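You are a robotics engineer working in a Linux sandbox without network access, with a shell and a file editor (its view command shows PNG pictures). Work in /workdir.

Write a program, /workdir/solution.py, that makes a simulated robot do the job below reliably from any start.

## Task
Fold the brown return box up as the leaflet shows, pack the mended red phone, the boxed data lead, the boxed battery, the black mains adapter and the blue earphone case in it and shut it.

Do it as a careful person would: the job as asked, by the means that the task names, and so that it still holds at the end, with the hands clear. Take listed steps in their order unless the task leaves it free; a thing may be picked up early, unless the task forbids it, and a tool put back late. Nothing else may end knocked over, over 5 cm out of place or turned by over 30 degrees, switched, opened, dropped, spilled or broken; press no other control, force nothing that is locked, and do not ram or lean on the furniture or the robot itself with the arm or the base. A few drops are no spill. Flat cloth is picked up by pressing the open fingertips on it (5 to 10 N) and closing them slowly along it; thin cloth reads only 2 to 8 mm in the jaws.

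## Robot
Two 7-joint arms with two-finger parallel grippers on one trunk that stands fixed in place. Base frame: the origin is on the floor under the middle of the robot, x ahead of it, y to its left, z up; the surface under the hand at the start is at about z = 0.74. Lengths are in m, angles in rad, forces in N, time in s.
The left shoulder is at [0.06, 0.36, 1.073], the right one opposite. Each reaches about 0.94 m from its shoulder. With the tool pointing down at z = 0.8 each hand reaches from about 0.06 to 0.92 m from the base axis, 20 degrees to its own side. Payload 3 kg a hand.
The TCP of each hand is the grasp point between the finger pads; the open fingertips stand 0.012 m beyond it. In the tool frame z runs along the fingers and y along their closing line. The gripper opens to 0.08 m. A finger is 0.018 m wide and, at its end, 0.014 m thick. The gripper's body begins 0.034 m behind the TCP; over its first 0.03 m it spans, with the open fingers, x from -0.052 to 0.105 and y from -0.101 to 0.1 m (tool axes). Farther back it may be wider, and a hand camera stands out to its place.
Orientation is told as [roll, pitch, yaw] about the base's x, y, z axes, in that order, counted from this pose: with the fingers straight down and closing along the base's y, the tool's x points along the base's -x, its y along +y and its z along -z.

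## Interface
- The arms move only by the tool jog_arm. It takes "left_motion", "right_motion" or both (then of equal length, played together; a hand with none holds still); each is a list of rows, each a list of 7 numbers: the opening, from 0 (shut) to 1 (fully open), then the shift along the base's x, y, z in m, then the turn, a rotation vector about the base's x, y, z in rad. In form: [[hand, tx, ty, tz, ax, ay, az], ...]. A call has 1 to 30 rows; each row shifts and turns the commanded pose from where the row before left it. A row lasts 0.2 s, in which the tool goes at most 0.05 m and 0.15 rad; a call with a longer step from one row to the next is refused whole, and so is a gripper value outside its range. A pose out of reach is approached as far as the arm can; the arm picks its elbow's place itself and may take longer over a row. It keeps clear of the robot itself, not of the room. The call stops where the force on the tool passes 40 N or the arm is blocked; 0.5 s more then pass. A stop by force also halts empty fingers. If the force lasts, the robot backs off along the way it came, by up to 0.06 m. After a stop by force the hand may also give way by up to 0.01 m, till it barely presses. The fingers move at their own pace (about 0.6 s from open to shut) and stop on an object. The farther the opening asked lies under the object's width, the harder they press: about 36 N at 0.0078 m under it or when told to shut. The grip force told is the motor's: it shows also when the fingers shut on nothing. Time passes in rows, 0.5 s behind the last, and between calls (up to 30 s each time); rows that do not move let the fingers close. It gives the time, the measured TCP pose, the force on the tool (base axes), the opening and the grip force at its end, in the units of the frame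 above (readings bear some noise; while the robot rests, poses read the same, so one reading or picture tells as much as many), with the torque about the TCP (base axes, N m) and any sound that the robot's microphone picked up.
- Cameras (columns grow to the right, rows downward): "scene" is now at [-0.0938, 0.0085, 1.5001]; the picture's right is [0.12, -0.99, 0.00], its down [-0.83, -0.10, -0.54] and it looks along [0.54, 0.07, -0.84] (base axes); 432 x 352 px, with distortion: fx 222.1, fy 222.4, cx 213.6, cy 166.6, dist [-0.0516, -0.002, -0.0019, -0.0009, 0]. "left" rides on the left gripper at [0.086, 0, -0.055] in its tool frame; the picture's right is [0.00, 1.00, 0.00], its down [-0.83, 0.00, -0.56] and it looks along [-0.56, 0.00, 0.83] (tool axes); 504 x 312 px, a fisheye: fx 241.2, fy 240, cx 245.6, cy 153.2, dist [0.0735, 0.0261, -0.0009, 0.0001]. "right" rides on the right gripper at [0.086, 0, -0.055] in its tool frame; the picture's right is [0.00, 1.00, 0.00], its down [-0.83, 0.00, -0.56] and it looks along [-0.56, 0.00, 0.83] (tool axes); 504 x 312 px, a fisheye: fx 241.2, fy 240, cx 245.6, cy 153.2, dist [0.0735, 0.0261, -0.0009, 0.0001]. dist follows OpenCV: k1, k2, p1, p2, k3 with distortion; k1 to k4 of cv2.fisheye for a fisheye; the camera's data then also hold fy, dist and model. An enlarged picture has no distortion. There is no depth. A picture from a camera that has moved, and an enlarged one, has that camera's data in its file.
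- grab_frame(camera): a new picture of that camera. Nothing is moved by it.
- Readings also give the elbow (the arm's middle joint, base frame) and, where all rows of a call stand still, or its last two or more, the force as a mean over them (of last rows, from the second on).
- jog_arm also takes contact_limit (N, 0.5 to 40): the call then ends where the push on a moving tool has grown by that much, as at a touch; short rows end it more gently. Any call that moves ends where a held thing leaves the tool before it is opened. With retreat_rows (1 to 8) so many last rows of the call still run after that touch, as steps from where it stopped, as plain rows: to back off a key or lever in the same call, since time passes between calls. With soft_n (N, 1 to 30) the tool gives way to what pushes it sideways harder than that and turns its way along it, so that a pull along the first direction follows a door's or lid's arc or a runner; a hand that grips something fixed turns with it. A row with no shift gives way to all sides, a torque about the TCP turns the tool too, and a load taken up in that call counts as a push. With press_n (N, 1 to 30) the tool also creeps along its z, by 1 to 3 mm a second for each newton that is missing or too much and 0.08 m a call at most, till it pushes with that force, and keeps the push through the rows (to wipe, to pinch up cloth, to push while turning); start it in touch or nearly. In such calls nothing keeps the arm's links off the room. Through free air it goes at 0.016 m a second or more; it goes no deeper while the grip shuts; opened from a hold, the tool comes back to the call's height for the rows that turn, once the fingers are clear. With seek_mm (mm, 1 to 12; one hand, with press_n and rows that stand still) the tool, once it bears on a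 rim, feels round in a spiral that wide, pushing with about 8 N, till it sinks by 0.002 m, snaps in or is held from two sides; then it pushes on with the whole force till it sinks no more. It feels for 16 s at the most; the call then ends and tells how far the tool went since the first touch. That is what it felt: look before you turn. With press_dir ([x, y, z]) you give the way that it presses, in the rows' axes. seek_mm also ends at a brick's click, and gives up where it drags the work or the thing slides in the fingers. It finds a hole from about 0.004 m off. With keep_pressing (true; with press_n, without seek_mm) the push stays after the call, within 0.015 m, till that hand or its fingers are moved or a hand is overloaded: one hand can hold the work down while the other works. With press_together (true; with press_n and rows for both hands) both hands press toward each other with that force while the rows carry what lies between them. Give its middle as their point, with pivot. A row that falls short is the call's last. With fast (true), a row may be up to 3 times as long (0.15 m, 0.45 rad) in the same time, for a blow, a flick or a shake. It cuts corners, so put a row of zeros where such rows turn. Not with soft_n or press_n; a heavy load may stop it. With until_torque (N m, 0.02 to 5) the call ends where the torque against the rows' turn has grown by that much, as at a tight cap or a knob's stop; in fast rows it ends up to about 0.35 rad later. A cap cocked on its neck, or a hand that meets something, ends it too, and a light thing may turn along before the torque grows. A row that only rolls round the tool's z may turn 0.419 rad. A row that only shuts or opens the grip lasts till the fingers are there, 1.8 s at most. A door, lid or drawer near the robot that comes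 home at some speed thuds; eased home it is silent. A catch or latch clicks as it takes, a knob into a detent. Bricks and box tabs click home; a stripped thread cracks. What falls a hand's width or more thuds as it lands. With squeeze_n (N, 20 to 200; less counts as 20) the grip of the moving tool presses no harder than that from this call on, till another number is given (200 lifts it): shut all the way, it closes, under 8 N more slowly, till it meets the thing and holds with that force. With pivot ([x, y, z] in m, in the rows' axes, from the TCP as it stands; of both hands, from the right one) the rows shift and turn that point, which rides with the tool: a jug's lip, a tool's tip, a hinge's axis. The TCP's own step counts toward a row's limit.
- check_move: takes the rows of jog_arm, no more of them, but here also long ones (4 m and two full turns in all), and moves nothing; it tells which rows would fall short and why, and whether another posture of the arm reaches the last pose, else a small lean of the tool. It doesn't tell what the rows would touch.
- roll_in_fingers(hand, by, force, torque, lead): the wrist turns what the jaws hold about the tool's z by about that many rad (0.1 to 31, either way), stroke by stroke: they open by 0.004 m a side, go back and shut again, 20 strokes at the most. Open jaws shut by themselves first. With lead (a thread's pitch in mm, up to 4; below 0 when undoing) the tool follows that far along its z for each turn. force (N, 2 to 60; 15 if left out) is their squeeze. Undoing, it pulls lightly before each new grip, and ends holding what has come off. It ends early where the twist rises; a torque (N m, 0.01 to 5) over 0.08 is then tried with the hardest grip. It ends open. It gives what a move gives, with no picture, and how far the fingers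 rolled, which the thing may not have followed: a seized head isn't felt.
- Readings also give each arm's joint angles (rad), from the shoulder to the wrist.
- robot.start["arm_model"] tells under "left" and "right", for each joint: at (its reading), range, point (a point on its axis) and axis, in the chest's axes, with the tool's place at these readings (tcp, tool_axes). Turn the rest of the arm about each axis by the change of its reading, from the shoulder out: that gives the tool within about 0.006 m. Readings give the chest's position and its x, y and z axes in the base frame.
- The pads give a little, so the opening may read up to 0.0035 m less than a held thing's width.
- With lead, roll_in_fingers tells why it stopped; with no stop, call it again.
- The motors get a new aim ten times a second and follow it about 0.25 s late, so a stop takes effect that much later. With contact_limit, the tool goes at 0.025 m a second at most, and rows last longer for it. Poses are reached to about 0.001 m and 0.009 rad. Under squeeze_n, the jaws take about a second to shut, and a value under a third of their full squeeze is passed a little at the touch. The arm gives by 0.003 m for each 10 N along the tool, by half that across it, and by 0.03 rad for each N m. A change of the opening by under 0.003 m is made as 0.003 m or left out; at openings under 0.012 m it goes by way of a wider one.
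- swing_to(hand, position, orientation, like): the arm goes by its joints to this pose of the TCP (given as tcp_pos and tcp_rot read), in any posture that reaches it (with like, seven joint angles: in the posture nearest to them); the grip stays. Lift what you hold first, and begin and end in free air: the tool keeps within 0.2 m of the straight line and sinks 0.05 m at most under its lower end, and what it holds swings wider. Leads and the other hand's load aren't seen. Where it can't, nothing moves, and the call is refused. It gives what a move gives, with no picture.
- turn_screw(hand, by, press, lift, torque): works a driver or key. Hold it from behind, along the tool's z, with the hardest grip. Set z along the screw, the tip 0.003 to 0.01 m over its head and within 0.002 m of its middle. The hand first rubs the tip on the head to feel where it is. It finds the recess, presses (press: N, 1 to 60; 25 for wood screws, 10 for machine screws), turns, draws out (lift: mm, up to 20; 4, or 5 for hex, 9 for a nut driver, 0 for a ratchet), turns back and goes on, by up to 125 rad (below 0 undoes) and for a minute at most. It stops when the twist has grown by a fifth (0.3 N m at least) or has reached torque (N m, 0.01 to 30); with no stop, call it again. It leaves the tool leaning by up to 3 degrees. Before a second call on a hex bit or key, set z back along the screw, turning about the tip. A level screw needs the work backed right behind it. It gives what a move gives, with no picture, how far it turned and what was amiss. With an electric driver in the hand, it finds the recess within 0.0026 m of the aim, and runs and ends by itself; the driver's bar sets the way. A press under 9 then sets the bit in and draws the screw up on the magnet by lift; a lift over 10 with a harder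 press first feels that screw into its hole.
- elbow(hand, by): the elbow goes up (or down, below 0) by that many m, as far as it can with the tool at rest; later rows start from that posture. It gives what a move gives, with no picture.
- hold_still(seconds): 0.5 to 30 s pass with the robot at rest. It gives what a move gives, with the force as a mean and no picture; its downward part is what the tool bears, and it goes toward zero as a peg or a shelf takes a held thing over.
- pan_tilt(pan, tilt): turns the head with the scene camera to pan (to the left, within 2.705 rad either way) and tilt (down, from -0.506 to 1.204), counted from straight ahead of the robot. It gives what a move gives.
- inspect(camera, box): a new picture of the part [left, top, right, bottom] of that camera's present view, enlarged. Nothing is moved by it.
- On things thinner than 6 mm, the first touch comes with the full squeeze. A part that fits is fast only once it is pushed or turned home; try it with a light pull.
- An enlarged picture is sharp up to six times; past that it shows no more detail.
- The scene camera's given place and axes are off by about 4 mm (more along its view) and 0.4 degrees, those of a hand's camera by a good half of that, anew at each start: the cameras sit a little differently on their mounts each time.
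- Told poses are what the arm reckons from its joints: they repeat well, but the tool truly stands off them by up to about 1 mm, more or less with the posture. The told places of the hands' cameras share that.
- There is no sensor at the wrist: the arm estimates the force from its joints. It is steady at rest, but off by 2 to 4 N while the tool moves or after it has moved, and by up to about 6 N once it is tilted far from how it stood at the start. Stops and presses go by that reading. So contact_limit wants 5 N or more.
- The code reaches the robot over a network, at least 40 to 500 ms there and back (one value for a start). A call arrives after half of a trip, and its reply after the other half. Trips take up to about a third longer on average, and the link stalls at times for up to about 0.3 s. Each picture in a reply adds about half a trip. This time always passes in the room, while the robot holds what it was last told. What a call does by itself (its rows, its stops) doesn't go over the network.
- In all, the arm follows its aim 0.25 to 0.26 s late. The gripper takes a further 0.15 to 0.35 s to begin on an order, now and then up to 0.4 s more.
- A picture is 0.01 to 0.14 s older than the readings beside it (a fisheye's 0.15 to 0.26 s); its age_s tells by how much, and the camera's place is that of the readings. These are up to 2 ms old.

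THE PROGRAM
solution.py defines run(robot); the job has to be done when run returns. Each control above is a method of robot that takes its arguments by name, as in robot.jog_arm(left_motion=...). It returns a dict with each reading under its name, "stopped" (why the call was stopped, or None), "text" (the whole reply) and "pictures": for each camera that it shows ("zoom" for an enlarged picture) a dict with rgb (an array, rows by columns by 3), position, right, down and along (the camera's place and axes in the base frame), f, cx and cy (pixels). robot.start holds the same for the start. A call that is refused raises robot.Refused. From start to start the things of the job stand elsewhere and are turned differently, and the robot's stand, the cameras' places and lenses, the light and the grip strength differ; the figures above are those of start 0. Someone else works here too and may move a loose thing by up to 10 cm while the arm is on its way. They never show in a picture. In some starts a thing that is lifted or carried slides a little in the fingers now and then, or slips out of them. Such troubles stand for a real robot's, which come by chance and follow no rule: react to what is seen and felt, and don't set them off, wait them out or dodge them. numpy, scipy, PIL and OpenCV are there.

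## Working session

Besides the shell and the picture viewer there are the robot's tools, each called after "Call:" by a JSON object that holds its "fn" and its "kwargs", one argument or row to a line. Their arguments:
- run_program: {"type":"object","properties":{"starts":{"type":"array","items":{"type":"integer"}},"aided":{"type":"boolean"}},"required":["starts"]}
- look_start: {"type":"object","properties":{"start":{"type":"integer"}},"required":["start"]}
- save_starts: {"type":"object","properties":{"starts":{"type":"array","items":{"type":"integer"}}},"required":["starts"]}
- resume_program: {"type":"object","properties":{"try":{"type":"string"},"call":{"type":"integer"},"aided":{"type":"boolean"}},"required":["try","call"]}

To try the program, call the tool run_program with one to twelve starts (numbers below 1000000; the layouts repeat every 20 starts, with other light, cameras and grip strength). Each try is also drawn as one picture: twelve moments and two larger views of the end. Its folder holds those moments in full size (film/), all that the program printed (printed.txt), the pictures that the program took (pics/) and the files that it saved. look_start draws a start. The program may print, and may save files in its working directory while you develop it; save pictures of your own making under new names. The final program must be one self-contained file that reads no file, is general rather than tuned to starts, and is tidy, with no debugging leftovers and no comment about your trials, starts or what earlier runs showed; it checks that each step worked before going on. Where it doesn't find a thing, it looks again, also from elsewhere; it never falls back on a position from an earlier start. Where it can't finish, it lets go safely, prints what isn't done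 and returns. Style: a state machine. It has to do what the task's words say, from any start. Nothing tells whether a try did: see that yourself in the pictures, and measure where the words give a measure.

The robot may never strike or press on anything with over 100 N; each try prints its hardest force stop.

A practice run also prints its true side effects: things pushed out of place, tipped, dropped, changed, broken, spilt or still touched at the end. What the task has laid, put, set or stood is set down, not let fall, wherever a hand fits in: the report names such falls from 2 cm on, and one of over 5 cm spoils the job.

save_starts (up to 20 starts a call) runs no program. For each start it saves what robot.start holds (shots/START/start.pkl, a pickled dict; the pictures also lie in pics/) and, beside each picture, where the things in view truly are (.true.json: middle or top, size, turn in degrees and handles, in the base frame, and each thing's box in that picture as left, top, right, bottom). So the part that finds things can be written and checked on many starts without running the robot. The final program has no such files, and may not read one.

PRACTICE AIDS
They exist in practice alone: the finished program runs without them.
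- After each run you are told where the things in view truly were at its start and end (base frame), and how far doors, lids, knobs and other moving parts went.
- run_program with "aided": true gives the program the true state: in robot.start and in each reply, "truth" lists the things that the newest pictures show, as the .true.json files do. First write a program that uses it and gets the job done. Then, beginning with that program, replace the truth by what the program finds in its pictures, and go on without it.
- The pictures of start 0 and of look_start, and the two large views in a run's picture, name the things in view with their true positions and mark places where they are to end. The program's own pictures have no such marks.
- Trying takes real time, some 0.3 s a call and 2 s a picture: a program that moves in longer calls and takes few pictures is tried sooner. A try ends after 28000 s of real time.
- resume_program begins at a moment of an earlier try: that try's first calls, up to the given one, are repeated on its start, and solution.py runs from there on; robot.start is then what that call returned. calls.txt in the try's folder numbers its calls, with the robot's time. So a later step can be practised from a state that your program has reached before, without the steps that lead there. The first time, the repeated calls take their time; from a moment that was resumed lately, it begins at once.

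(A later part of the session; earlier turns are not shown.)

```bash
cd /workdir && cat src/c_vision* src/d_bench*
```

```text
# ---------------------------------------------------------------- seeing

MOUNT_SPREAD = {"scene": [4, 4, 6, 0.4, 0.4, 0.4], "left": [2, 2, 3, 0.25, 0.25, 0.25],
                "right": [2, 2, 3, 0.25, 0.25, 0.25]}
CARD_COLOUR = vec(1.22, 1, 0.74)
CARD_WARMTH = 0.175    # by how much (red - blue) / (red + green + blue) of card exceeds that of grey


class View:
    """A picture with its camera; `mount` is the camera's error: a shift and a turn in its own axes."""

    def __init__(self, camera, picture, mount, balance=1):
        self.camera, self.picture = camera, picture
        self.rgb = (picture["rgb"] * balance).astype(np.float32)
        self.light = self.rgb.sum(2) + 3
        self.warmth = (self.rgb[..., 0] - self.rgb[..., 2]) / self.light
        self.set_mount(mount)

    def set_mount(self, mount):
        axes = np.array([self.picture[key] for key in ("right", "down", "along")], float).T
        self.eye = np.array(self.picture["position"]) * 1000 - UP * TABLE_Z + axes @ mount[:3]
        self.axes = axes @ cv2.Rodrigues(np.radians(mount[3:]))[0]

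    def project(self, points):
        lens = self.picture
        x, y, z = np.moveaxis((points - self.eye) @ self.axes, -1, 0)
        if lens.get("model") == "fisheye":
            radius = np.maximum(np.hypot(x, y), 1e-9)
            angle = np.minimum(np.arctan2(radius, z), 1.5)
            scale = angle * np.polyval([*lens["dist"][::-1], 1], angle ** 2) / radius
            a, b = x * scale, y * scale
        else:
            a, b = x / z, y / z
            if lens.get("dist") is not None:
                k1, k2, p1, p2, k3 = lens["dist"]
                r2 = a * a + b * b
                gain = np.polyval([k3, k2, k1, 1], r2)
                a, b = (a * gain + 2 * p1 * a * b + p2 * (r2 + 2 * a * a),
                        b * gain + 2 * p2 * a * b + p1 * (r2 + 2 * b * b))
        return np.stack([lens["f"] * a + lens["cx"], lens.get("fy", lens["f"]) * b + lens["cy"]], -1)

    def shows(self, pixels, margin=0):
        return ((pixels >= margin) & (pixels <= np.array(self.light.shape[::-1]) - 1 - margin)).all(-1)

    def plan(self, image, around, half, pitch, height=0):
        """The image as a top view round a place: the rows count along x, the columns along y."""
        ticks = np.arange(-(half // pitch), half // pitch + 1) * pitch
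        x, y = np.meshgrid(around.x + ticks, around.y + ticks, indexing="ij")
        return sample(image, self.project(np.stack([x, y, np.full(x.shape, height)], -1)))

    def silhouette(self, box):
        mask = np.zeros(self.light.shape, np.uint8)
        for name, (rot, shift) in box.faces(self.eye).items():
            fill(mask, self.project(PANELS[name].points @ rot.T + shift))
        return cv2.morphologyEx(mask, cv2.MORPH_CLOSE, np.ones((3, 3), np.uint8))

    def grey_level(self, box):
        """The warmth that grey has in this picture, told from the card."""
        inside = self.warmth[self.silhouette(box) > 0]
        return np.percentile(inside, 60) - CARD_WARMTH if inside.size else 0.0

    def white_balance(self, box):
        """The gains that take the colour cast out of the picture, told from the card."""
        card = np.median(self.picture["rgb"][self.silhouette(box) > 0], 0)
        return CARD_COLOUR * card[1] / card

    def cardness(self, box):
        """+1 where the picture has the card's colour, -1 where it hasn't."""
        return np.clip((self.warmth - self.grey_level(box) - 0.1) / 0.04, -1, 1)


def sample(image, pixels):
    pixels = np.asarray(pixels, np.float32)
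    grid = pixels if pixels.ndim == 3 else pixels[None]
    values = cv2.remap(image, grid[..., 0], grid[..., 1], cv2.INTER_LINEAR)
    return values if pixels.ndim == 3 else values[0]


def fill(mask, pixels, value=1):
    cv2.fillPoly(mask, [np.round(np.clip(pixels, -4000, 4000) * 16).astype(np.int32)], value, shift=4)


def best_match(plans, around, pitch, yaws, stencils, reach):
    """The frame within `reach` of `around` at which stencils(yaw), one for each plan, fit best, and its score."""
    middle = len(plans[0]) // 2
    span = min(middle, int(reach // pitch))
    window = slice(middle - span, middle + span + 1)
    best = None, -np.inf
    for yaw in yaws:
        scores = sum(cv2.filter2D(plan, -1, stencil, borderType=cv2.BORDER_CONSTANT)[window, window]
                     for plan, stencil in zip(plans, stencils(yaw)))
        if scores.max() > best[1]:
            row, column = np.unravel_index(scores.argmax(), scores.shape)
            best = Frame(around.x + (row - span) * pitch, around.y + (column - span) * pitch, yaw), scores.max()
    return best


def mean_stencil(mask):
    return (mask / mask.sum()).astype(np.float32)


def band_round(mask, cells):
    return cv2.dilate(mask, cv2.getStructuringElement(cv2.MORPH_ELLIPSE, (2 * cells + 1, 2 * cells + 1))) - mask


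def ramp(values, low, high):
    return np.clip((values - low) / (high - low), 0, 1).astype(np.float32)


def search_box(view, box, reach, yaws, pitch=5):
    """A rough place of the box within `reach` of the given one."""
    cells = 430 // pitch
    plan = view.plan(ramp(view.warmth, -0.02, 0.16), box, reach + 400, pitch)

    def stencils(yaw):
        mask = np.zeros((2 * cells + 1, 2 * cells + 1), np.uint8)
        for name, (rot, shift) in box.moved(box.x, box.y, yaw).placements().items():
            rays = PANELS[name].corners @ rot.T + shift - view.eye
            on_table = view.eye - rays * view.eye[2] / rays[:, 2:]
            fill(mask, (on_table - box.origin)[:, 1::-1] / pitch + cells)
        return [mean_stencil(mask) - mean_stencil(band_round(mask, 4))]

    place, _ = best_match([plan], box, pitch, yaws, stencils, reach)
    return box.moved(place.x, place.y, place.yaw)


class Outline:
    """The points of the box's silhouette in a view, and where the picture shows them."""

    def __init__(self, view, box, reach):
        self.view = view
        mask = view.silhouette(box).astype(np.float32)
        self.points, normals = {}, []
        for name, (rot, shift) in box.faces(view.eye).items():
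            panel = PANELS[name]
            points = panel.points @ rot.T + shift
            pixels = view.project(points)
            along = view.project(points + np.cross(UP, panel.normals) @ rot.T) - pixels
            normal = along[:, ::-1] * (1, -1) / np.linalg.norm(along, axis=1)[:, None]
            normal *= np.sign(((view.project(points + panel.normals @ rot.T) - pixels) * normal).sum(1))[:, None]
            keep = view.shows(pixels, reach + 2) & (sample(mask, pixels - 3 * normal) > 0.9)
            for distance in (2.5, 5):
                keep &= sample(mask, pixels + distance * normal) < 0.1
            self.points[name] = panel.points[keep]
            normals.append(normal[keep])
        self.normals = np.concatenate(normals)
        self.seen = self.pixels(box)
        self.found = np.zeros(len(self.seen), bool)
        if len(self.seen):
            self._find_edges(box, reach)

    def _find_edges(self, box, reach):
        view = self.view
        offsets = np.arange(-reach - 2, reach + 2.1, 0.5)
        across = self.seen[:, None] + offsets[:, None] * self.normals[:, None]
        tint = (view.warmth - view.grey_level(box)) * view.light
        profile = cv2.GaussianBlur(sample(tint, across), (7, 1), 1.2)
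        fall = profile[:, :-4] - profile[:, 4:]
        peak = (fall * (1 - 0.3 * np.abs(offsets[2:-2]) / reach))[:, 2:-2].argmax(1) + 2
        rows, near = np.arange(len(fall))[:, None], peak[:, None] + np.arange(-2, 3)
        weights = np.maximum(fall[rows, near] - 0.5 * fall[rows, peak[:, None]], 1e-6)
        self.seen = self.seen + self.normals * ((weights * offsets[near + 2]).sum(1) / weights.sum(1))[:, None]
        card = view.cardness(box)
        self.found = sample(card, self.seen - 3 * self.normals) - sample(card, self.seen + 3 * self.normals) > 0.8

    def pixels(self, box):
        return self.view.project(np.concatenate([self.points[name] @ rot.T + shift
                                                 for name, (rot, shift) in box.faces(self.view.eye).items()]))

    def errors(self, box):
        return ((self.pixels(box) - self.seen) * self.normals).sum(1)[self.found]


def fit_box(views, box, loose=(), mounts=None, reaches=(10, 5, 3)):
    """Fit the box's place, the `loose` creases and, if given, the cameras' mounts to the silhouettes.

    Returns the box and the share of its silhouettes that the pictures bear out.
    """
    cameras = list(mounts or ())
    start = np.r_[box.x, box.y, box.yaw, [box.angles[name] for name in loose], np.zeros(6 * len(cameras))]
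    spread = np.concatenate([[50, 50, 20], [3] * len(loose), *(MOUNT_SPREAD[camera] for camera in cameras)])

    def apply(values):
        for camera, mount in zip(cameras, values[3 + len(loose):].reshape(-1, 6)):
            mounts[camera] = mount
            for view in views:
                if view.camera == camera:
                    view.set_mount(mount)
        return box.moved(*values[:3]).folded(dict(zip(loose, values[3:])))

    def residuals(values):
        trial = apply(values)
        errors = np.concatenate([outline.errors(trial) for outline in outlines])
        return np.r_[0.5 * np.sign(errors) * np.sqrt(np.log1p(errors ** 2)), (values - start) / spread]

    values = start
    for reach in reaches:
        outlines = [Outline(view, apply(values), reach) for view in views]
        values = least_squares(residuals, values, x_scale=spread, max_nfev=12).x
    box = apply(values)
    borne_out = sum((np.abs(outline.errors(box)) < 1.5).sum() for outline in outlines)
    return box, borne_out / max(1, sum(len(outline.found) for outline in outlines))


def cut_edges(view, box):
    """The pixels of those cut edges of the card that face the camera and aren't hidden."""
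    placed = box.placements()
    points = np.concatenate([PANELS[name].points[PANELS[name].cut] @ rot.T + shift
                             for name, (rot, shift) in placed.items()])
    normals = np.concatenate([PANELS[name].normals[PANELS[name].cut] @ rot.T for name, (rot, _) in placed.items()])
    rays = view.eye - points
    rays /= np.linalg.norm(rays, axis=1)[:, None]
    clear = (rays * normals).sum(1) > 0.25
    for name, (rot, shift) in placed.items():
        origins, ways = (points - shift) @ rot, rays @ rot
        distance = (CARD / 2 - origins[:, 2]) / (ways[:, 2] + 1e-9)
        clear &= (distance < 4) | ~PANELS[name].covers(origins + distance[:, None] * ways)
    return view.project(points[clear])


def measure_crease(view, box, name, table_edge):
    """The angle of one crease that explains the card's area and its corrugated cut edges best."""
    card = view.cardness(box)
    ripple = np.sqrt(np.maximum(cv2.cornerMinEigenVal(np.log(view.light + 30), 3), 0))
    ripple = cv2.GaussianBlur(ripple * (cv2.dilate(card, np.ones((5, 5))) > 0), (0, 0), 0.7)
    ripple = np.minimum(ripple / (np.median(sample(ripple, cut_edges(view, box))) + 0.01), 1.5)
    below_table = [(table_edge + x, box.y + y, 0) for x, y in ((10, -300), (10, 450), (-200, 450), (-200, -300))]
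    fill(card, view.project(np.array(below_table)), 0)      # what shows there may be brown as well

    def score(angle):
        trial = box.folded({name: angle})
        return card[view.silhouette(trial) > 0].sum() + 30 * (sample(ripple, cut_edges(view, trial)) - 0.45).sum()

    return float(max(range(-10, 125, 2), key=score))


def measure_box(view, box, creases, table_edge):
    """As fit_box, but the given creases may be at any angle."""
    box, _ = fit_box([view], box)
    for name in creases:
        box = box.folded({name: measure_crease(view, box, name, table_edge)})
    return fit_box([view], box, box.loose_creases(), reaches=(5, 3))


def has_moved(box, before, after):
    """Whether the box has left its place; where the arms hide most of its outline, card just outside of it tells."""
    refit, share = fit_box([after], box, reaches=(6, 3))
    if share > 0.35:
        return np.abs(refit.corners() - box.corners()).max() > 3.5
    was_card = cv2.dilate(before.cardness(box), np.ones((5, 5), np.uint8)) > -0.5
    is_card = after.warmth - before.grey_level(box) > 0.13
    fresh = cv2.erode((is_card & ~was_card).astype(np.uint8), np.ones((2, 2), np.uint8))
    return (fresh & band_round(before.silhouette(box), 10)).sum() > 100


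# ---------------------------------------------------------------- the bench and the goods

LEAFLET_WIDTH = 420
TRAY_LENGTH, TRAY_WIDTH, TRAY_FLOOR, TRAY_RIM = 340, 140, 4.0, 9.0


class Good:
    """One of the things to pack: its size, its place in the box and its patches of colour.

    A patch is a colour, its weight in a match, its depth as a share of the height, and rectangles u0, u1, v0, v1.
    """

    def __init__(self, size, berth, *patches, is_round=False):
        self.length, self.width, self.height = size
        self.span = -self.length / 2, self.length / 2, -self.width / 2, self.width / 2
        self.patches, self.berth, self.is_round = patches, berth, is_round

    def footprint(self):
        points = np.concatenate([grid(*span) for span in (self.span, *self.patches[-1][3:])])
        return points[np.linalg.norm(points, axis=1) <= self.width / 2] if self.is_round else points


GOODS = {
    "red phone": Good((102, 43, 16), (-44, -34), ("red", 1, 0, (-51, 8, -21.5, 21.5))),
    "data lead": Good((72, 42, 17), (54, -34), ("blue", 0.7, 0, (-36, 36, 8, 21)), ("white", 0.4, 0, (-36, 36, -21, 8))),
    "battery": Good((66, 46, 16), (-64, 38), ("yellow", 1, 0, (-33, 33, -23, 9)), ("dark", 0.3, 0, (-33, 33, 9, 23))),
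    "mains adapter": Good((44, 36, 20), (11, 38), ("black", 0.8, 0, (-22, 22, -18, 18)),
                          ("glint", 0.7, 0.4, (25, 37, 8.5, 10.5), (25, 37, -10.5, -8.5))),
    "earphone case": Good((48, 48, 18), (75, 40), ("blue", 1, 0, (-24, 24, -24, 24)), is_round=True),
}


def grid(u0, u1, v0, v1):
    """Points all over a rectangle."""
    return np.array([(u, v, 0) for u in np.linspace(u0, u1, int((u1 - u0) / 3) + 1)
                     for v in np.linspace(v0, v1, int((v1 - v0) / 3) + 1)])


def tray_rim(tray):
    points = grid(-TRAY_LENGTH / 2, TRAY_LENGTH / 2, -TRAY_WIDTH / 2, TRAY_WIDTH / 2)
    return tray.point(points[(np.abs(points[:, :2]) == (TRAY_LENGTH / 2, TRAY_WIDTH / 2)).any(1)])


def room(frame, length, width, points):
    """How far the points keep out of a rectangle round the frame's origin."""
    return (np.abs(frame.local(points))[:, :2] - (length / 2, width / 2)).max(1).min(initial=np.inf)


def jaw_room(good, grip, points):
    return room(grip, 18, good.width + 16 + 2 * FINGER, points)


def rectangle(cells, pitch, yaw, u0, u1, v0, v1, is_round=False, shift=(0, 0)):
    """A mask of a rectangle, or of the circle in it, turned by yaw round the mask's middle."""
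    mask = np.zeros((2 * cells + 1, 2 * cells + 1), np.uint8)
    corners = [(u0, v0, 0), (u1, v0, 0), (u1, v1, 0), (u0, v1, 0)]
    if is_round:
        corners = [(u1 * cos(angle), v1 * sin(angle), 0) for angle in range(0, 360, 15)]
    fill(mask, Frame(*shift, yaw).point(corners)[:, 1::-1] / pitch + cells)
    return mask


def greenness(view):
    return ramp((view.rgb[..., 1] - view.rgb[..., 0]) / view.light, 0.05, 0.12)


def find_leaflet(view, around, pitch=3):
    """The x of the nearest corner of the leaflet's foot, or None."""
    plan = view.plan(view.rgb.min(2), around, 450, pitch)
    plan = cv2.morphologyEx(ramp(plan / np.percentile(plan, 98), 0.45, 0.85), cv2.MORPH_CLOSE, np.ones((1, 130 // pitch)))
    half, cells = LEAFLET_WIDTH / 2, 260 // pitch
    parts = [(0.5, (2, 14, -half, half)), (0.9, (14, 110, -half, half)),
             (-0.5, (-14, -2, -half, half)), (-0.5, (-70, -14, -half, half)),
             (-0.2, (2, 40, half + 20, half + 40)), (-0.2, (2, 40, -half - 40, -half - 20))]

    def stencils(yaw):
        return [sum(weight * mean_stencil(rectangle(cells, pitch, yaw, *span)) for weight, span in parts)]

    foot, score = best_match([plan], around, pitch, np.arange(-30, 31, 1.5), stencils, 280)
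    return foot.x - half * abs(sin(foot.yaw)) if score > 0.5 else None


def find_table_edge(view, around, pitch=4):
    """The x at which the green table top begins."""
    share = view.plan(greenness(view), around, 480, pitch).mean(1)
    return around.x - 480 + pitch * np.argmax(share > 0.3 * share.max())


def find_tray(view, around, pitch=2):
    """The tray's frame, found by the lines of its rim, or None."""
    shade = cv2.GaussianBlur(view.plan(np.log(view.light), around, 300, pitch, TRAY_RIM / 2), (0, 0), 0.8)
    plans = [ramp(np.abs(cv2.Sobel(shade, cv2.CV_32F, *order)), 0, 0.6) for order in ((1, 0), (0, 1))]
    plans.append(view.plan(greenness(view), around, 300, pitch))
    a, b = TRAY_LENGTH / 2, TRAY_WIDTH / 2

    def stencils(yaw):
        def part(*span):
            return mean_stencil(rectangle(200 // pitch, pitch, yaw, *span))
        return [part(-a, a, b - 3, b + 1) + part(-a, a, -b - 1, -b + 3),
                (part(a - 3, a + 1, -b, b) + part(-a - 1, -a + 3, -b, b)) / 2, -3 * part(-a, a, -b, b)]

    tray, score = best_match(plans, around, pitch, range(-20, 21, 2), stencils, 80)
    return tray if score > 1 else None


def edge_field(image):
    """The edges of an image, as two planes whose product with another's is high where they run alike, and their strength."""
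    image = cv2.GaussianBlur(image.astype(np.float32), (0, 0), 0.8)
    a, b = (np.atleast_3d(cv2.Sobel(image, cv2.CV_32F, *order, scale=1 / 8)) for order in ((1, 0), (0, 1)))
    return (a * a - b * b).sum(2), (2 * a * b).sum(2), (a * a + b * b).sum(2)


def feature_plans(view, around, half, pitch, height):
    """Top views of the edges and, from 0 to 1, of how far each place has each colour."""
    usable = np.ones(view.light.shape, np.float32)
    if view.camera != "scene":
        usable[int(0.68 * len(usable)):] = 0      # the fingers are there
    usable = cv2.erode(view.plan(usable, around, half, pitch, height), np.ones((3, 3))) > 0.99
    rgb = view.plan(view.rgb, around, half, pitch, height)
    rgb[~usable] = np.median(rgb[usable], 0) if usable.any() else 0
    red, green, blue = np.moveaxis(rgb, -1, 0) / (rgb.sum(2) + 15)
    value = np.minimum(rgb.max(2), 255)
    shade = value / (cv2.medianBlur(value.astype(np.uint8), 2 * int(60 / pitch) + 1) + 1.0)
    plain = ramp(np.ptp([red, green, blue], axis=0), 0.13, 0.07)
    plans = {"red": ramp(red - green, 0.15, 0.27) * ramp(green - blue, 0.06, 0.02),
             "yellow": ramp(green - blue, 0.14, 0.2) * ramp(red - green, 0.18, 0.13),
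             "blue": ramp(blue - red, 0.1, 0.2) * ramp(blue - green, 0, 0.04),
             "white": ramp(shade, 1.1, 1.45) * plain,
             "dark": ramp(shade, 0.95, 0.35),
             "glint": ramp(cv2.morphologyEx(np.log(value + 10), cv2.MORPH_TOPHAT, np.ones((9 // pitch,) * 2)), 0.15, 0.6) * plain}
    plans["black"] = plans["dark"] * plain
    plans["bold"] = np.maximum.reduce([plans["red"], plans["yellow"], plans["blue"]])
    straight, slanted, strength = edge_field(np.log(rgb + 20))
    plans.update(straight=straight / (strength + 0.008), slanted=slanted / (strength + 0.008))
    return {name: plan * usable for name, plan in plans.items()}


def find_good(view, good, around, reach):
    """The frame of a good within `reach` of a place, with u along its length, or None."""
    features = [colour for colour, *_ in good.patches] + ["bold", "straight", "slanted"]
    yaws = [0] if good.is_round else range(0, 360, 6)
    for pitch in (2, 1):
        cells = int((good.length / 2 + 40) / pitch)
        foot = (view.eye[:2] - around.origin[:2]) * good.height / view.eye[2]

        def stencils(yaw):
            outline = np.maximum.reduce([rectangle(cells, pitch, yaw, *good.span, good.is_round, foot * depth)
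                                         for depth in (0, 0.5, 1)])
            band = mean_stencil(band_round(outline, 7 // pitch))
            patches = [weight * (mean_stencil(sum(rectangle(cells, pitch, yaw, *span, good.is_round, foot * depth)
                                                  for span in spans)) - band) for _, weight, depth, *spans in good.patches]
            *edges, strength = edge_field(outline)
            return patches + [-band] + [edge / strength.sum() for edge in edges]

        plans = feature_plans(view, around, reach + cells * pitch, pitch, TRAY_FLOOR + good.height)
        around, score = best_match([plans[name] for name in features], around, pitch, yaws, stencils, reach)
        yaws, reach = [0] if good.is_round else around.yaw + np.arange(-8, 9), 14
    return around if score > 0.85 else None
```

```bash
cd /workdir && cat dev_hook.py; cat tr.sh sm.py w.sh dv.py py mont.py x1.py; ./tr.sh 093 280 302 220
```

```text
# ======== dev
import pickle, re, base64, zlib, sys, time
np.set_printoptions(precision=1, suppress=True, linewidth=200)
TN={'red phone':'mended red phone','data lead':'boxed data lead','battery':'boxed battery','mains adapter':'black mains adapter','earphone case':'blue earphone case'}
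def tname(n): return 'brown return box '+n.replace('near','left').replace('far','right').replace('wing','lid wing').replace('flap','lid flap')
class Spy:
    def __init__(s,robot):
        s.r=robot; s.start=robot.start; s.Refused=robot.Refused; s.n=CALL0; s.T={}; s.fresh={}; s.log=[]; s.tag=''; s.trace=open('trace.txt','w'); s.job=None
        s.take(robot.start)
    def take(s,r):
        if r.get('truth'):
            s.fresh={t['name']:t for t in r['truth']}; s.T.update(s.fresh)
    def __getattr__(s,name):
        f=getattr(s.r,name)
        def call(**k):
            s.n+=1; r=f(**k); s.take(r)
            b=s.job and s.job.box
            for c,p in r['pictures'].items():
                s.log.append((s.n,s.tag,k.get('camera'),p,dict(s.T),list(s.fresh),b and (b.x,b.y,b.yaw,dict(b.angles)),{c:m.copy() for c,m in s.job.eyes.mounts.items()}))
            if 'left_tcp_pos' in r:
                fr=b or BASE; t=f"{s.n} {s.tag[:14]} {name[:4]} t={r['clock']}"
                for h in HANDS:
                    if h+'_motion' in k or name!='jog_arm': t+=f" {h[0]}{fr.local(np.array(r[h+'_tcp_pos'])*1000-UP*740)} F{np.array(r[h+'_force'])@fr.axes} w{r[h+'_width']*1000:.1f}"
                extra=[l[:160] for l in r['text'].split('\n') if not re.match(r'(left_|right_|chest|head|clock|taken|stops so|\w+ joints allow)',l) and 'times; it has' not in l]
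                print(re.sub(r' +',' ',t),*extra,file=s.trace,flush=True)
                if WATCH and name=='jog_arm' and b and s.tag.startswith(WATCH) and LAST.get('armed',WATCH!='roll'):
                    s.job.eyes.zoom_round(Frame(*b.point((0,-60,0))[:2]) if WATCH=='roll' else b if WATCH=='shut' else Frame(*b.point((0,270,0))[:2]),125 if WATCH=='roll' else 170); t=s.box(); e=b.local(t.origin)
                    print('      ',*sorted(f"{''.join(w[0] for w in k[17:].split())}={x['now']}" for k,x in s.fresh.items() if 'now' in x and (WATCH!='roll' or 'back' not in k)),f'box {e[0]:.1f} {e[1]:.1f} {t.yaw-b.yaw:.1f}',file=s.trace,flush=True)
            return r
        return call
    def box(s):
        t=s.T.get('brown return box')
        if not t: return None
        yaw=t['yaw']; c=np.array(t['centre'][:2])*1000
        for k in ('lid flap','lid','back wall'):
            x=s.fresh.get('brown return box '+k)
            if x and 'brown return box' in s.fresh and x['pivot'][2]<0.745:
                d=np.array(x['pivot'][:2])*1000-c; yaw=np.degrees(np.arctan2(-d[0],d[1])); break
        return Frame(*c,yaw)
def say(*a):
    print(*a,file=SPY.trace,flush=True)
    if VERBOSE: print(*a)
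_look=Job.look
def look(job):
    creases=job.creases if len(job.shapes)<4 else tuple(UNLATCHED[0]); _look(job); t=SPY.box(); b=job.box
    if t:
        e=t.local(b.origin); A={n:(b.angles[n],SPY.fresh[tname(n)]['now']) for n in PANELS if tname(n) in SPY.fresh}
        say(f"  look@{SPY.n} ({b.x:.0f},{b.y:.0f},{b.yaw:.1f}) err {e[0]:.1f} {e[1]:.1f} {b.yaw-t.yaw:.1f} q={LAST.get(id(b),0):.2f}",*[f"{''.join(w[0] for w in n.replace('near','l').replace('far','r').split())}={a:.0f}/{x:.0f}" for n,(a,x) in A.items() if n in creases or abs(a-x)>5 or (n=='lid' and x>2)])
    else: say(f"  look@{SPY.n} ({b.x:.0f},{b.y:.0f},{b.yaw:.1f}) q={LAST.get(id(b),0):.2f}",*[f"{n}={b.angles[n]:.0f}" for n in creases])
Job.look=look
LAST={}
def peek(cls,name):
    f=getattr(cls,name)
    def g(self,*a,**k):
        r=f(self,*a,**k); b=SPY.job.box; LAST['armed']=True
        if PEEK:
            SPY.job.eyes.zoom_round(Frame(*b.point((0,-60,0))[:2]),125); t=SPY.box(); e=b.local(t.origin)
            print('  peek',name,*sorted(f"{''.join(w[0] for w in k[17:].split())}={x['now']}" for k,x in SPY.fresh.items() if 'now' in x and 'back' not in k),f'box {e[0]:.1f} {e[1]:.1f} {t.yaw-b.yaw:.1f}',file=SPY.trace,flush=True)
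        return r
    setattr(cls,name,g)
for _n in ('roll_over','fold_inner_wall'): peek(Folder,_n)
_travel=Arms.travel
def travel(arms,*a,**goals):
    _travel(arms,*a,**goals)
    if 0: print('    drift',*[f"{h[0]}{arms.pos(h)-arms.aim[h][0]} {np.degrees(Rotation.from_matrix(arms.rot(h)@arms.aim[h][1].T).as_rotvec())}" for h in HANDS if h in goals],file=SPY.trace)
Arms.travel=travel
_fit=fit_box
def fit_box(*a,**k):
    b,q=_fit(*a,**k); LAST['q']=q; LAST[id(b)]=q; print(f'    fit {b.x:.1f} {b.y:.1f} {b.yaw:.1f} q={q:.2f}',file=SPY.trace); return b,q
_fg=find_good
def find_good(view,good,*a,**k):
    f=_fg(view,good,*a,**k); n=[k for k,g in GOODS.items() if g is good][0]; t=SPY.T.get(TN[n])
    print(f'    good@{SPY.n} {n} {view.camera}',f and (f.origin[:2],round(float(f.yaw))),t and (np.array(t['centre'])*1000,t['yaw'],t['tilt']),file=SPY.trace)
    return f
def pack_state(job):
    d={k:v for k,v in vars(job).items() if k not in('arms','eyes','last_look','load','creases','shapes')}
    def plain(v):
        if isinstance(v,Box): return ('Box',float(v.x),float(v.y),float(v.yaw),{k:float(a) for k,a in v.angles.items()})
        if isinstance(v,Frame): return ('Frame',float(v.x),float(v.y),float(v.yaw))
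        if isinstance(v,dict): return {k:plain(x) for k,x in v.items()}
        if isinstance(v,np.generic): return v.item()
        return v
    return dict(job={k:plain(v) for k,v in d.items()},mounts={c:m.tolist() for c,m in job.eyes.mounts.items()},bal={c:(np.ones(3)*m).tolist() for c,m in job.eyes.balances.items()},
                aim={h:(p.tolist(),r.tolist()) for h,(p,r) in job.arms.aim.items()},gap={h:float(g) for h,g in job.arms.gap.items()})
def run(robot):
    global SPY
    if 'left_tcp_pos' not in robot.start: robot.start.update({k:v for k,v in robot.hold_still(seconds=0.5).items() if k!='pictures'}); globals()['CALL0']+=1
    SPY=robot=Spy(robot); job=SPY.job=Job(robot); state=setbacks=0; saved={}; t0=time.time()
    if RESUME:
        state=RESUME['state']
        def un(v):
            if isinstance(v,tuple) and v and v[0] in('Box','Frame'): return globals()[v[0]](*v[1:])
            if isinstance(v,dict): return {k:un(x) for k,x in v.items()}
            return v
        for k,v in RESUME['job'].items(): setattr(job,k,un(v))
        job.eyes.mounts={c:np.array(m) for c,m in RESUME['mounts'].items()}
        job.eyes.balances.update({c:np.array(m) for c,m in RESUME.get('bal',{}).items()})
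        job.arms.aim={h:(np.array(p),np.array(r)) for h,(p,r) in RESUME['aim'].items()}; job.arms.gap=RESUME['gap']
        if job.box and state not in OVERRIDE: job.look()
    try:
        while state<min(len(STATES),STOP) and setbacks<TRIES:
            name,action,*arguments=STATES[state]; SPY.tag=name
            if not setbacks: saved[state]=dict(pack_state(job),state=state,call=SPY.n); say(f'{state} {name} @{SPY.n}')
            try:
                if setbacks: job.recover()
                if state in OVERRIDE: OVERRIDE[state](job,robot)
                else: action(job,*arguments)
                state,setbacks=state+1,0
            except (Setback,robot.Refused) as e:
                t=f'!! {state} {name} @{SPY.n}: {str(e)[:150]}'; print(t); print(t,file=SPY.trace); setbacks+=1
                if setbacks>=TRIES:
                    print('   q',*[job.arms.reading[h+'_joint angles'] for h in HANDS])
                    if job.box: job.eyes.zoom(job.eyes.window(job.box.corners())); print('  ',{''.join(w[0] for w in k[17:].split()):t['now'] for k,t in SPY.fresh.items() if abs(t.get('now',0))>1})
        saved[state+100*bool(setbacks)]=dict(pack_state(job),state=state,call=SPY.n)
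        print(f'end state {state}/{len(STATES)} calls {SPY.n} clock {job.arms.reading["clock"]} real {time.time()-t0:.0f}')
    finally:
        pickle.dump(saved,open('states.pkl','wb')); pickle.dump(SPY.log,open('log.pkl','wb'))
OVERRIDE={}
#!/bin/bash
# tr.sh RUN FROM TO
awk -v a=$2 -v b=$3 '/^[0-9]+ .* (jog_|hold|swin) t=/{n=$1} n>=a && n<=b' /workdir/runs/$1*/trace.txt | grep -v "hold t=\|^    fit\|^    drift" | sed -E 's/^([0-9]+) .* (jog_|swin) t=[0-9.]+/\1/;s/stopped in row [0-9]+ \((left|right) hand\): //;s/the held thing left the tool.*measured one/SLIP/;s/\(the readings.*//;s/\[ /[/g;s/ \]/]/g' | cut -c1-${4:-130}
#!/usr/bin/env python3
"""sm.py RUN : looks per state in short"""
import sys,glob,re,pickle
for d in sorted(sum((glob.glob(f'/workdir/runs/{a}*') for a in sys.argv[1:]),[])):
    out=[]
    for l in open(d+'/trace.txt'):
        m=re.match(r'(\d+) [a-z ]+ @(\d+)$',l)
        if m: out.append(f'[{m[1]}@{m[2]}]')
        elif l.startswith('!!'): out.append('!!')
        else:
            m=re.match(r'  look@\d+ \S+ (?:err (\S+) (\S+) (\S+) )?q=(\S+)(.*)',l)
            if m:
                bad=m[1] and (abs(float(m[1]))>1.5 or abs(float(m[2]))>2 or abs(float(m[3]))>0.6)
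                t=(f'e{m[1]},{m[2]},{m[3]}' if bad else '')+(f' q{m[4]}' if float(m[4])<0.8 else '')+m[5]
                if t.strip(): out.append(t.strip())
    print(d.split('/')[-1],*out)
#!/bin/bash
# w.sh RUN [from-pattern] : watch log
grep -v "hold t=\|^    fit\|^    drift" /workdir/runs/$1*/trace.txt | sed -n "/${2:-peek roll}/,\$p" | sed -E 's/^([0-9]+) .* (jog_|swin) t=[0-9.]+/\1/;s/stopped in row [0-9]+ \((left|right) hand\): //;s/the held thing left the tool.*measured one/SLIP/;s/\(the readings.*//;s/\[ /[/g;s/ \]/]/g' | awk '/^       /{sub(/^ +/," | "); printf "%s",$0; next} {printf "\n%s",$0}' | cut -c1-170; echo
import glob,pickle,sys,time
exec(''.join(open(f).read() for f in sorted(glob.glob('/workdir/src/[a-g]_*.py'))))
from vis import montage
np.set_printoptions(precision=1,suppress=True,linewidth=200)
TN={'red phone':'mended red phone','data lead':'boxed data lead','battery':'boxed battery','mains adapter':'black mains adapter','earphone case':'blue earphone case'}
def tname(n): return 'brown return box '+n.replace('near','left').replace('far','right').replace('wing','lid wing').replace('flap','lid flap')
class Shot: pass
def load(run):
    d=sorted(glob.glob(f'/workdir/runs/{run}*'))[0]; out={}
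    for n,tag,cam,p,T,fresh,b,m in pickle.load(open(d+'/log.pkl','rb')):
        s=Shot(); s.n,s.tag,s.T,s.fresh,s.mounts=n,tag,T,fresh,m; s.view=View(cam,p,m[cam]); s.box=b and Box(*b); out[n]=s
    return out
def draw(view,box,scale=2):
    im=cv2.resize(view.picture['rgb'],None,fx=scale,fy=scale,interpolation=cv2.INTER_CUBIC)
    for name,(rot,shift) in box.placements().items():
        for x,y in view.project(PANELS[name].points@rot.T+shift): cv2.circle(im,(int((x+.5)*scale),int((y+.5)*scale)),1,(0,255,255),-1)
    return im
#!/bin/bash
cd /workdir; (echo "from dv import *"; cat) > /workdir/_t.py; python3 /workdir/_t.py "$@"
import sys,glob,re
from vis import montage
run=sys.argv[1]; n=int(sys.argv[2]); cols=int(sys.argv[3]) if len(sys.argv)>3 else 3
p=sorted(glob.glob(f'runs/{run}*/pics/*.png'),key=lambda x:int(x.split('/')[-1].split('_')[0]))[-n:]
montage(p,'v/m.png',cols)
_go=Arms.go; CNT={'try':0,'n':None}
_ro=Folder.roll_over; _de=Folder.drop_edge
def de(f,*a):
    _de(f,*a); CNT['try']+=1
    if CNT['try']==1: raise Setback('test abort after drop')
def ro(f,hand,u):
    CNT['r']=CNT.get('r',0)+1; CNT['n']=CNT['r'] if CNT['r']<3 else None; _ro(f,hand,u)
def go(arms,*a,**k):
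    _go(arms,*a,**k)
    if CNT['n']:
        CNT['n']-=1
        if CNT['n']==0:
            CNT['n']=None; p=arms.aim['right'][0]; _go(arms,'right',BASE.at(p+vec(0,-25,25)),BASE.at(p+vec(0,-110,0)),step=45); raise Setback('test abort in roll')
Arms.go=go; Folder.roll_over=ro; Folder.drop_edge=de
280 l[-0.6 573.1 269.6] F[0.3 -0.3 0.] w0.0 r[27.8 -426.8 270.4] F[-1.3 0.2 -1.2] w39.5
       lf=0.0 box 0.1 0.4 -0.2
  look@282 (421,-14,0.1) err 0.3 -1.2 0.3 q=0.91
283 l[19.1 400.5 140.] F[-0.7 -0.1 0.4] w0.0 r[1.4 175.6 139.5] F[-2.3 -1.1 -0.7] w39.5
       bw=-0.1 l=0.1 lbe=94.6 lf=0.0 llw=0.1 ls=89.7 rbe=94.3 rlw=0.0 rs=88.9 box -0.3 1.2 -0.3
285 l[20.4 400.8 102.8] F[-1.8 0. 0.9] w0.0 r[-1. 176.6 108.5] F[-2.2 -0.8 -0.6] w39.5
       bw=-0.1 l=0.1 lbe=94.6 lf=0.0 llw=0.1 ls=89.7 rbe=94.3 rlw=0.0 rs=88.9 box -0.3 1.2 -0.3
288 r[-1.2 176.6 21.4] F[-2. -1.1 -0.7] w39.5
       bw=-0.1 l=0.1 lbe=94.6 lf=0.0 llw=0.1 ls=89.7 rbe=94.3 rlw=0.0 rs=88.9 box -0.3 1.2 -0.3
290 r[-1.2 176.6 16.5] F[-4. -3.8 7.1] w39.5
       bw=-0.1 l=0.1 lbe=94.6 lf=0.0 llw=0.1 ls=89.7 rbe=94.3 rlw=0.0 rs=88.9 box -0.3 1.2 -0.3
292 r[-1.2 176.7 16.3] F[-6.3 -6.9 15.6] w39.5
       bw=-0.1 l=0.1 lbe=94.6 lf=0.0 llw=0.1 ls=89.7 rbe=94.3 rlw=0.0 rs=88.9 box -0.3 1.2 -0.3
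294 r[-1.2 176.6 16.3] F[-5.4 -5.7 20.8] w39.5
       bw=-0.1 l=0.1 lbe=94.6 lf=0.0 llw=0.1 ls=89.7 rbe=94.3 rlw=0.0 rs=88.9 box -0.3 1.2 -0.3
296 l[20.3 401.5 16.7] F[-0.5 0.6 1.] w0.0
       bw=-0.1 l=0.1 lbe=94.6 lf=0.0 llw=0.1 ls=89.7 rbe=94.3 rlw=0.0 rs=88.9 box -0.3 1.2 -0.3
298 l[20.7 401.4 12.6] F[-0.6 -0.1 1.] w0.0 the force on the tool passed its limit at 40 N 
       bw=-0.0 l=0.0 lbe=94.6 lf=0.0 llw=0.1 ls=89.7 rbe=94.3 rlw=0.0 rs=88.9 box -0.3 1.2 -0.3
!! 8 raise the back wall @299: the force on the tool passed its limit at 40 N 
```

```bash
cd /workdir && ls v | head -80; ls runs | tail -5; ls runs/093*; diff src_092/g_job.py src/g_job.py | head -220
```

```text
R.pkl
a.png
arm.py
blank.png
c2.py
chain.py
leaf.png
m.png
o.png
ortho.png
s0.png
scenes0.png
scenes1.png
089_start8
090_start11
091_start11
092_start13
093_start0
calls.txt
film
film.png
log.pkl
pics
printed.txt
solution.py
states.pkl
trace.txt
88,89c88
<         tray_end = self.tray.point([(u, TRAY_WIDTH / 2, 0) for u in (-TRAY_LENGTH / 2, TRAY_LENGTH / 2)])[:, 1].max()
<         return Frame(x, tray_end + from_tray)
---
>         return Frame(x, tray_rim(self.tray)[:, 1].max() + from_tray)
119,120c118,130
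<     def raise_panel(self, name, hand, rot, holder, alongs, length, radius, bend, rest, seconds=0.5, along_with=None):
<         """Pry a flat panel off the table and bend it past its place, while the other hand holds the card down."""
---
>     def set_to_work(self, hand, start, spot, rot, gap=0, force=25):
>         """Bring a hand to the start of its stroke, and hold the card down at a spot with the other."""
>         other, = set(HANDS) - {hand}
>         folder = self.reach(**{hand: start, other: self.box.at(self.box.spot(*spot) + 105 * UP, rot, gap)})
>         folder.hold_down(other, *spot, force)
>         return folder
> 
>     def over_edge(self, crease, length, rot):
>         """A waypoint well above the place of a flat panel's edge."""
>         return self.box.at((*crease.behind(0, length + 7)[:2], 100 + self.box.spot(0, FLAP_V)[2]), rot, 0)
> 
>     def raise_panel(self, name, hand, rot, hold, alongs, length, radius, bend, rest, seconds=0.5):
>         """Pry a panel off the table and bend it past its place, while the other hand holds the card down."""
124d133
<         other, = set(HANDS) - {hand}
126,129c135,139
<         above = (bend_at if angle > 10 else pry_at).behind(0, length + 7)
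<         folder = self.reach(**{hand: self.box.at((*above[:2], 100), rot, 0), other: holder})
<         folder.hold_down(other)
<         self.expect(name, shapes=[{name: rest, **(along_with or {})}])
---
>         folder = self.set_to_work(hand, self.over_edge(bend_at if angle > 10 else pry_at, length, rot), *hold)
>         if PANELS[name].parent == "lid":
>             self.expect("back wall", name, shapes=[{name: rest}])
>         else:
>             self.expect(name, shapes=[{name: rest, **{ear: -15 for ear in PANELS if PANELS[ear].parent == name}}])
138,140d147
<         if side == "far":
<             self.slide_to(self.station(285, 240))
<         box, sag = self.box, {f"{side} front ear": -15, f"{side} back ear": -15}
142,143c149,150
<             holder = box.at((40, 75, 100), box.tool(180, 20, 8), 0)
<             self.raise_panel("near side", "right", box.tool(-90, -10), holder, (-20, -70), WALL, 48, 155, 87, 60, sag)
---
>             hold = (40, 75), self.box.tool(180, 20, 8)
>             self.raise_panel("near side", "right", self.box.tool(-90, -10), hold, (-20, -70), WALL, 48, 155, 87, 60)
145,146c152,154
<             holder = box.at((-50, -75, 110), box.tool(0), 0)
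<             self.raise_panel("far side", "left", box.tool(90), holder, (20, 75), WALL, 48, 156, 87, 60, sag)
---
>             self.slide_to(self.station(285, 240))
>             hold = (-50, -75), self.box.tool(0)
>             self.raise_panel("far side", "left", self.box.tool(90), hold, (20, 75), WALL, 48, 156, 87, 60)
154,157c162,164
<         hand, other = HANDS[::e]
<         folder = self.reach(**{hand: box.at((s * (SIDE_U + 4), e * (EAR_V + 50), 110), box.tool(90 * e, 0, 4 * s * e), 64),
<                                other: box.at((10, -120 * e, 110), box.tool(90 - 90 * e, 15, 5 - 5 * e), 0)})
<         folder.hold_down(other)
---
>         hand = "left" if end == "back" else "right"
>         start = box.at((s * (SIDE_U + 4), e * (EAR_V + 50), 110), box.tool(90 * e, 0, 4 * s * e), 64)
>         folder = self.set_to_work(hand, start, (10, -120 * e), box.tool(90 - 90 * e, 15, 5 - 5 * e))
173,174c180
<         folder = self.reach(left=box.at((-20, 78, 110), box.tool(180, 0, 12), 0), right=start)
<         folder.hold_down("left", 20)
---
>         folder = self.set_to_work("right", start, (-20, 78), box.tool(180, 0, 12), force=20)
199,213d204
<     def crease_wing(self, side):
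<         self.slide_to(self.station(270 if side == "far" else 175, 115))
<         box = self.box
<         if side == "near":
<             holder = box.at((28, 312, 100), box.tool(180, 20, 8), 0)
<             self.raise_panel("near wing", "right", box.tool(-90, -10), holder, (235, 218), WING, 43, 168, 87)
<         else:
<             holder = box.at((-70, 200, 110), box.tool(0, 20), 0)
<             self.raise_panel("far wing", "left", box.tool(90), holder, (275, 285), WING, 43, 168, 87)
< 
<     def crease_flap(self):
<         self.slide_to(self.station(175, 115))
<         holder = self.box.at((0, 176, 110), self.box.tool(-90, -12), 40)
<         self.raise_panel("flap", "left", self.box.tool(180), holder, (35, 35), FLAP + 1, 43, 124, 58)
< 
215,225c206,215
<         """Swing the lid up by its flap till the back wall stands, and ease it back to rest."""
<         self.slide_to(self.station(175, 115))
<         arms, box = self.arms, self.box
< 
<         def on_flap(back, lid, flap, out=40, gap=None):
<             place = vec(20, WALL_V, CARD / 2)
<             for length, slope in zip((WALL, FLAP_V - LID_V, out), np.cumsum([back, lid, flap])):
<                 place += length * vec(0, cos(slope), sin(slope))
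<             return box.at(place, box.tool(180, 0, 90 - back - lid - flap), gap)
< 
<         self.reach(left=on_flap(0, 0, 70, 110, 40), right=box.at((-40, -88, 130), box.tool(180, -25), 40))
---
>         """Take the lid by its flap and swing it up till the back wall stands, while the right hand holds the box."""
>         self.slide_to(self.station(270, 115))
>         arms, box, crease = self.arms, self.box, Crease("flap", 20)
>         folder = self.set_to_work("left", self.over_edge(crease, FLAP, box.tool(180)), (0, 176), box.tool(-90, -12), 40)
>         self.expect("back wall", "flap", shapes=[OPEN, {"flap": 15}])
>         if box.angles["flap"] <= 10:
>             folder.pry("left", crease, FLAP + 1, 50)
>             folder.drop_edge("left", crease, FLAP + 1, 50)
>         folder.take_flap("left")
>         arms.travel(right=box.at((-40, -88, 130), box.tool(180, -25), 40))
228,235c218
<         arms.go("left", on_flap(0, 0, 70), step=20)
<         require(1.5 < arms.jaws("left", 0, squeeze=40) < 6, "the flap isn't in the jaws")
<         self.expect("back wall", shapes=[OPEN])
<         swing = ((4, 4, 69), (10, 9, 66), (22, 16, 58), (35, 21, 48), (50, 25, 36), (65, 26, 25), (78, 25, 16),
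<                  (88, 23, 10), (78, 23, 16), (65, 20, 25), (55, 16, 33), (45, 12, 40))
<         arms.go("left", *(on_flap(*angles) for angles in swing), step=12)
<         arms.jaws("left", 80)
<         arms.go("left", on_flap(*swing[-1], 120))
---
>         folder.swing_lid("left")
240a224,238
>     def fold_wing(self, side):
>         self.slide_to(self.station(270 if side == "far" else 175, 115))
>         box = self.box
>         if side == "near":
>             hold = (28, 312), box.tool(180, 20, 8)
>             self.raise_panel("near wing", "right", box.tool(-90, -10), hold, (235, 218), WING, 43, 168, 87)
>         else:
>             hold = (-70, 200), box.tool(0, 20)
>             self.raise_panel("far wing", "left", box.tool(90), hold, (275, 285), WING, 43, 168, 87)
> 
>     def fold_flap(self):
>         self.slide_to(self.station(175, 115))
>         hold = (0, 176), self.box.tool(-90, -12), 40
>         self.raise_panel("flap", "left", self.box.tool(180), hold, (35, 35), FLAP + 1, 43, 124, 58)
> 
276c274
<         others = [(other, find_good(view, other, place, 100)) for other in GOODS.values() if other is not good]
---
>         others = [(other, find_good(view, other, place, 130)) for other in GOODS.values() if other is not good]
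282c280
<         bounds = np.r_[neighbours, self.tray.point(grid(TRAY_LENGTH, TRAY_WIDTH, hollow=True))]
---
>         bounds = np.r_[neighbours, tray_rim(self.tray)]
414,415d411
<           *((f"crease the {side} wing", Job.crease_wing, side) for side in ("far", "near")),
<           ("crease the flap", Job.crease_flap),
416a413,414
>           *((f"fold the {side} wing", Job.fold_wing, side) for side in ("far", "near")),
>           ("fold the flap", Job.fold_flap),
```

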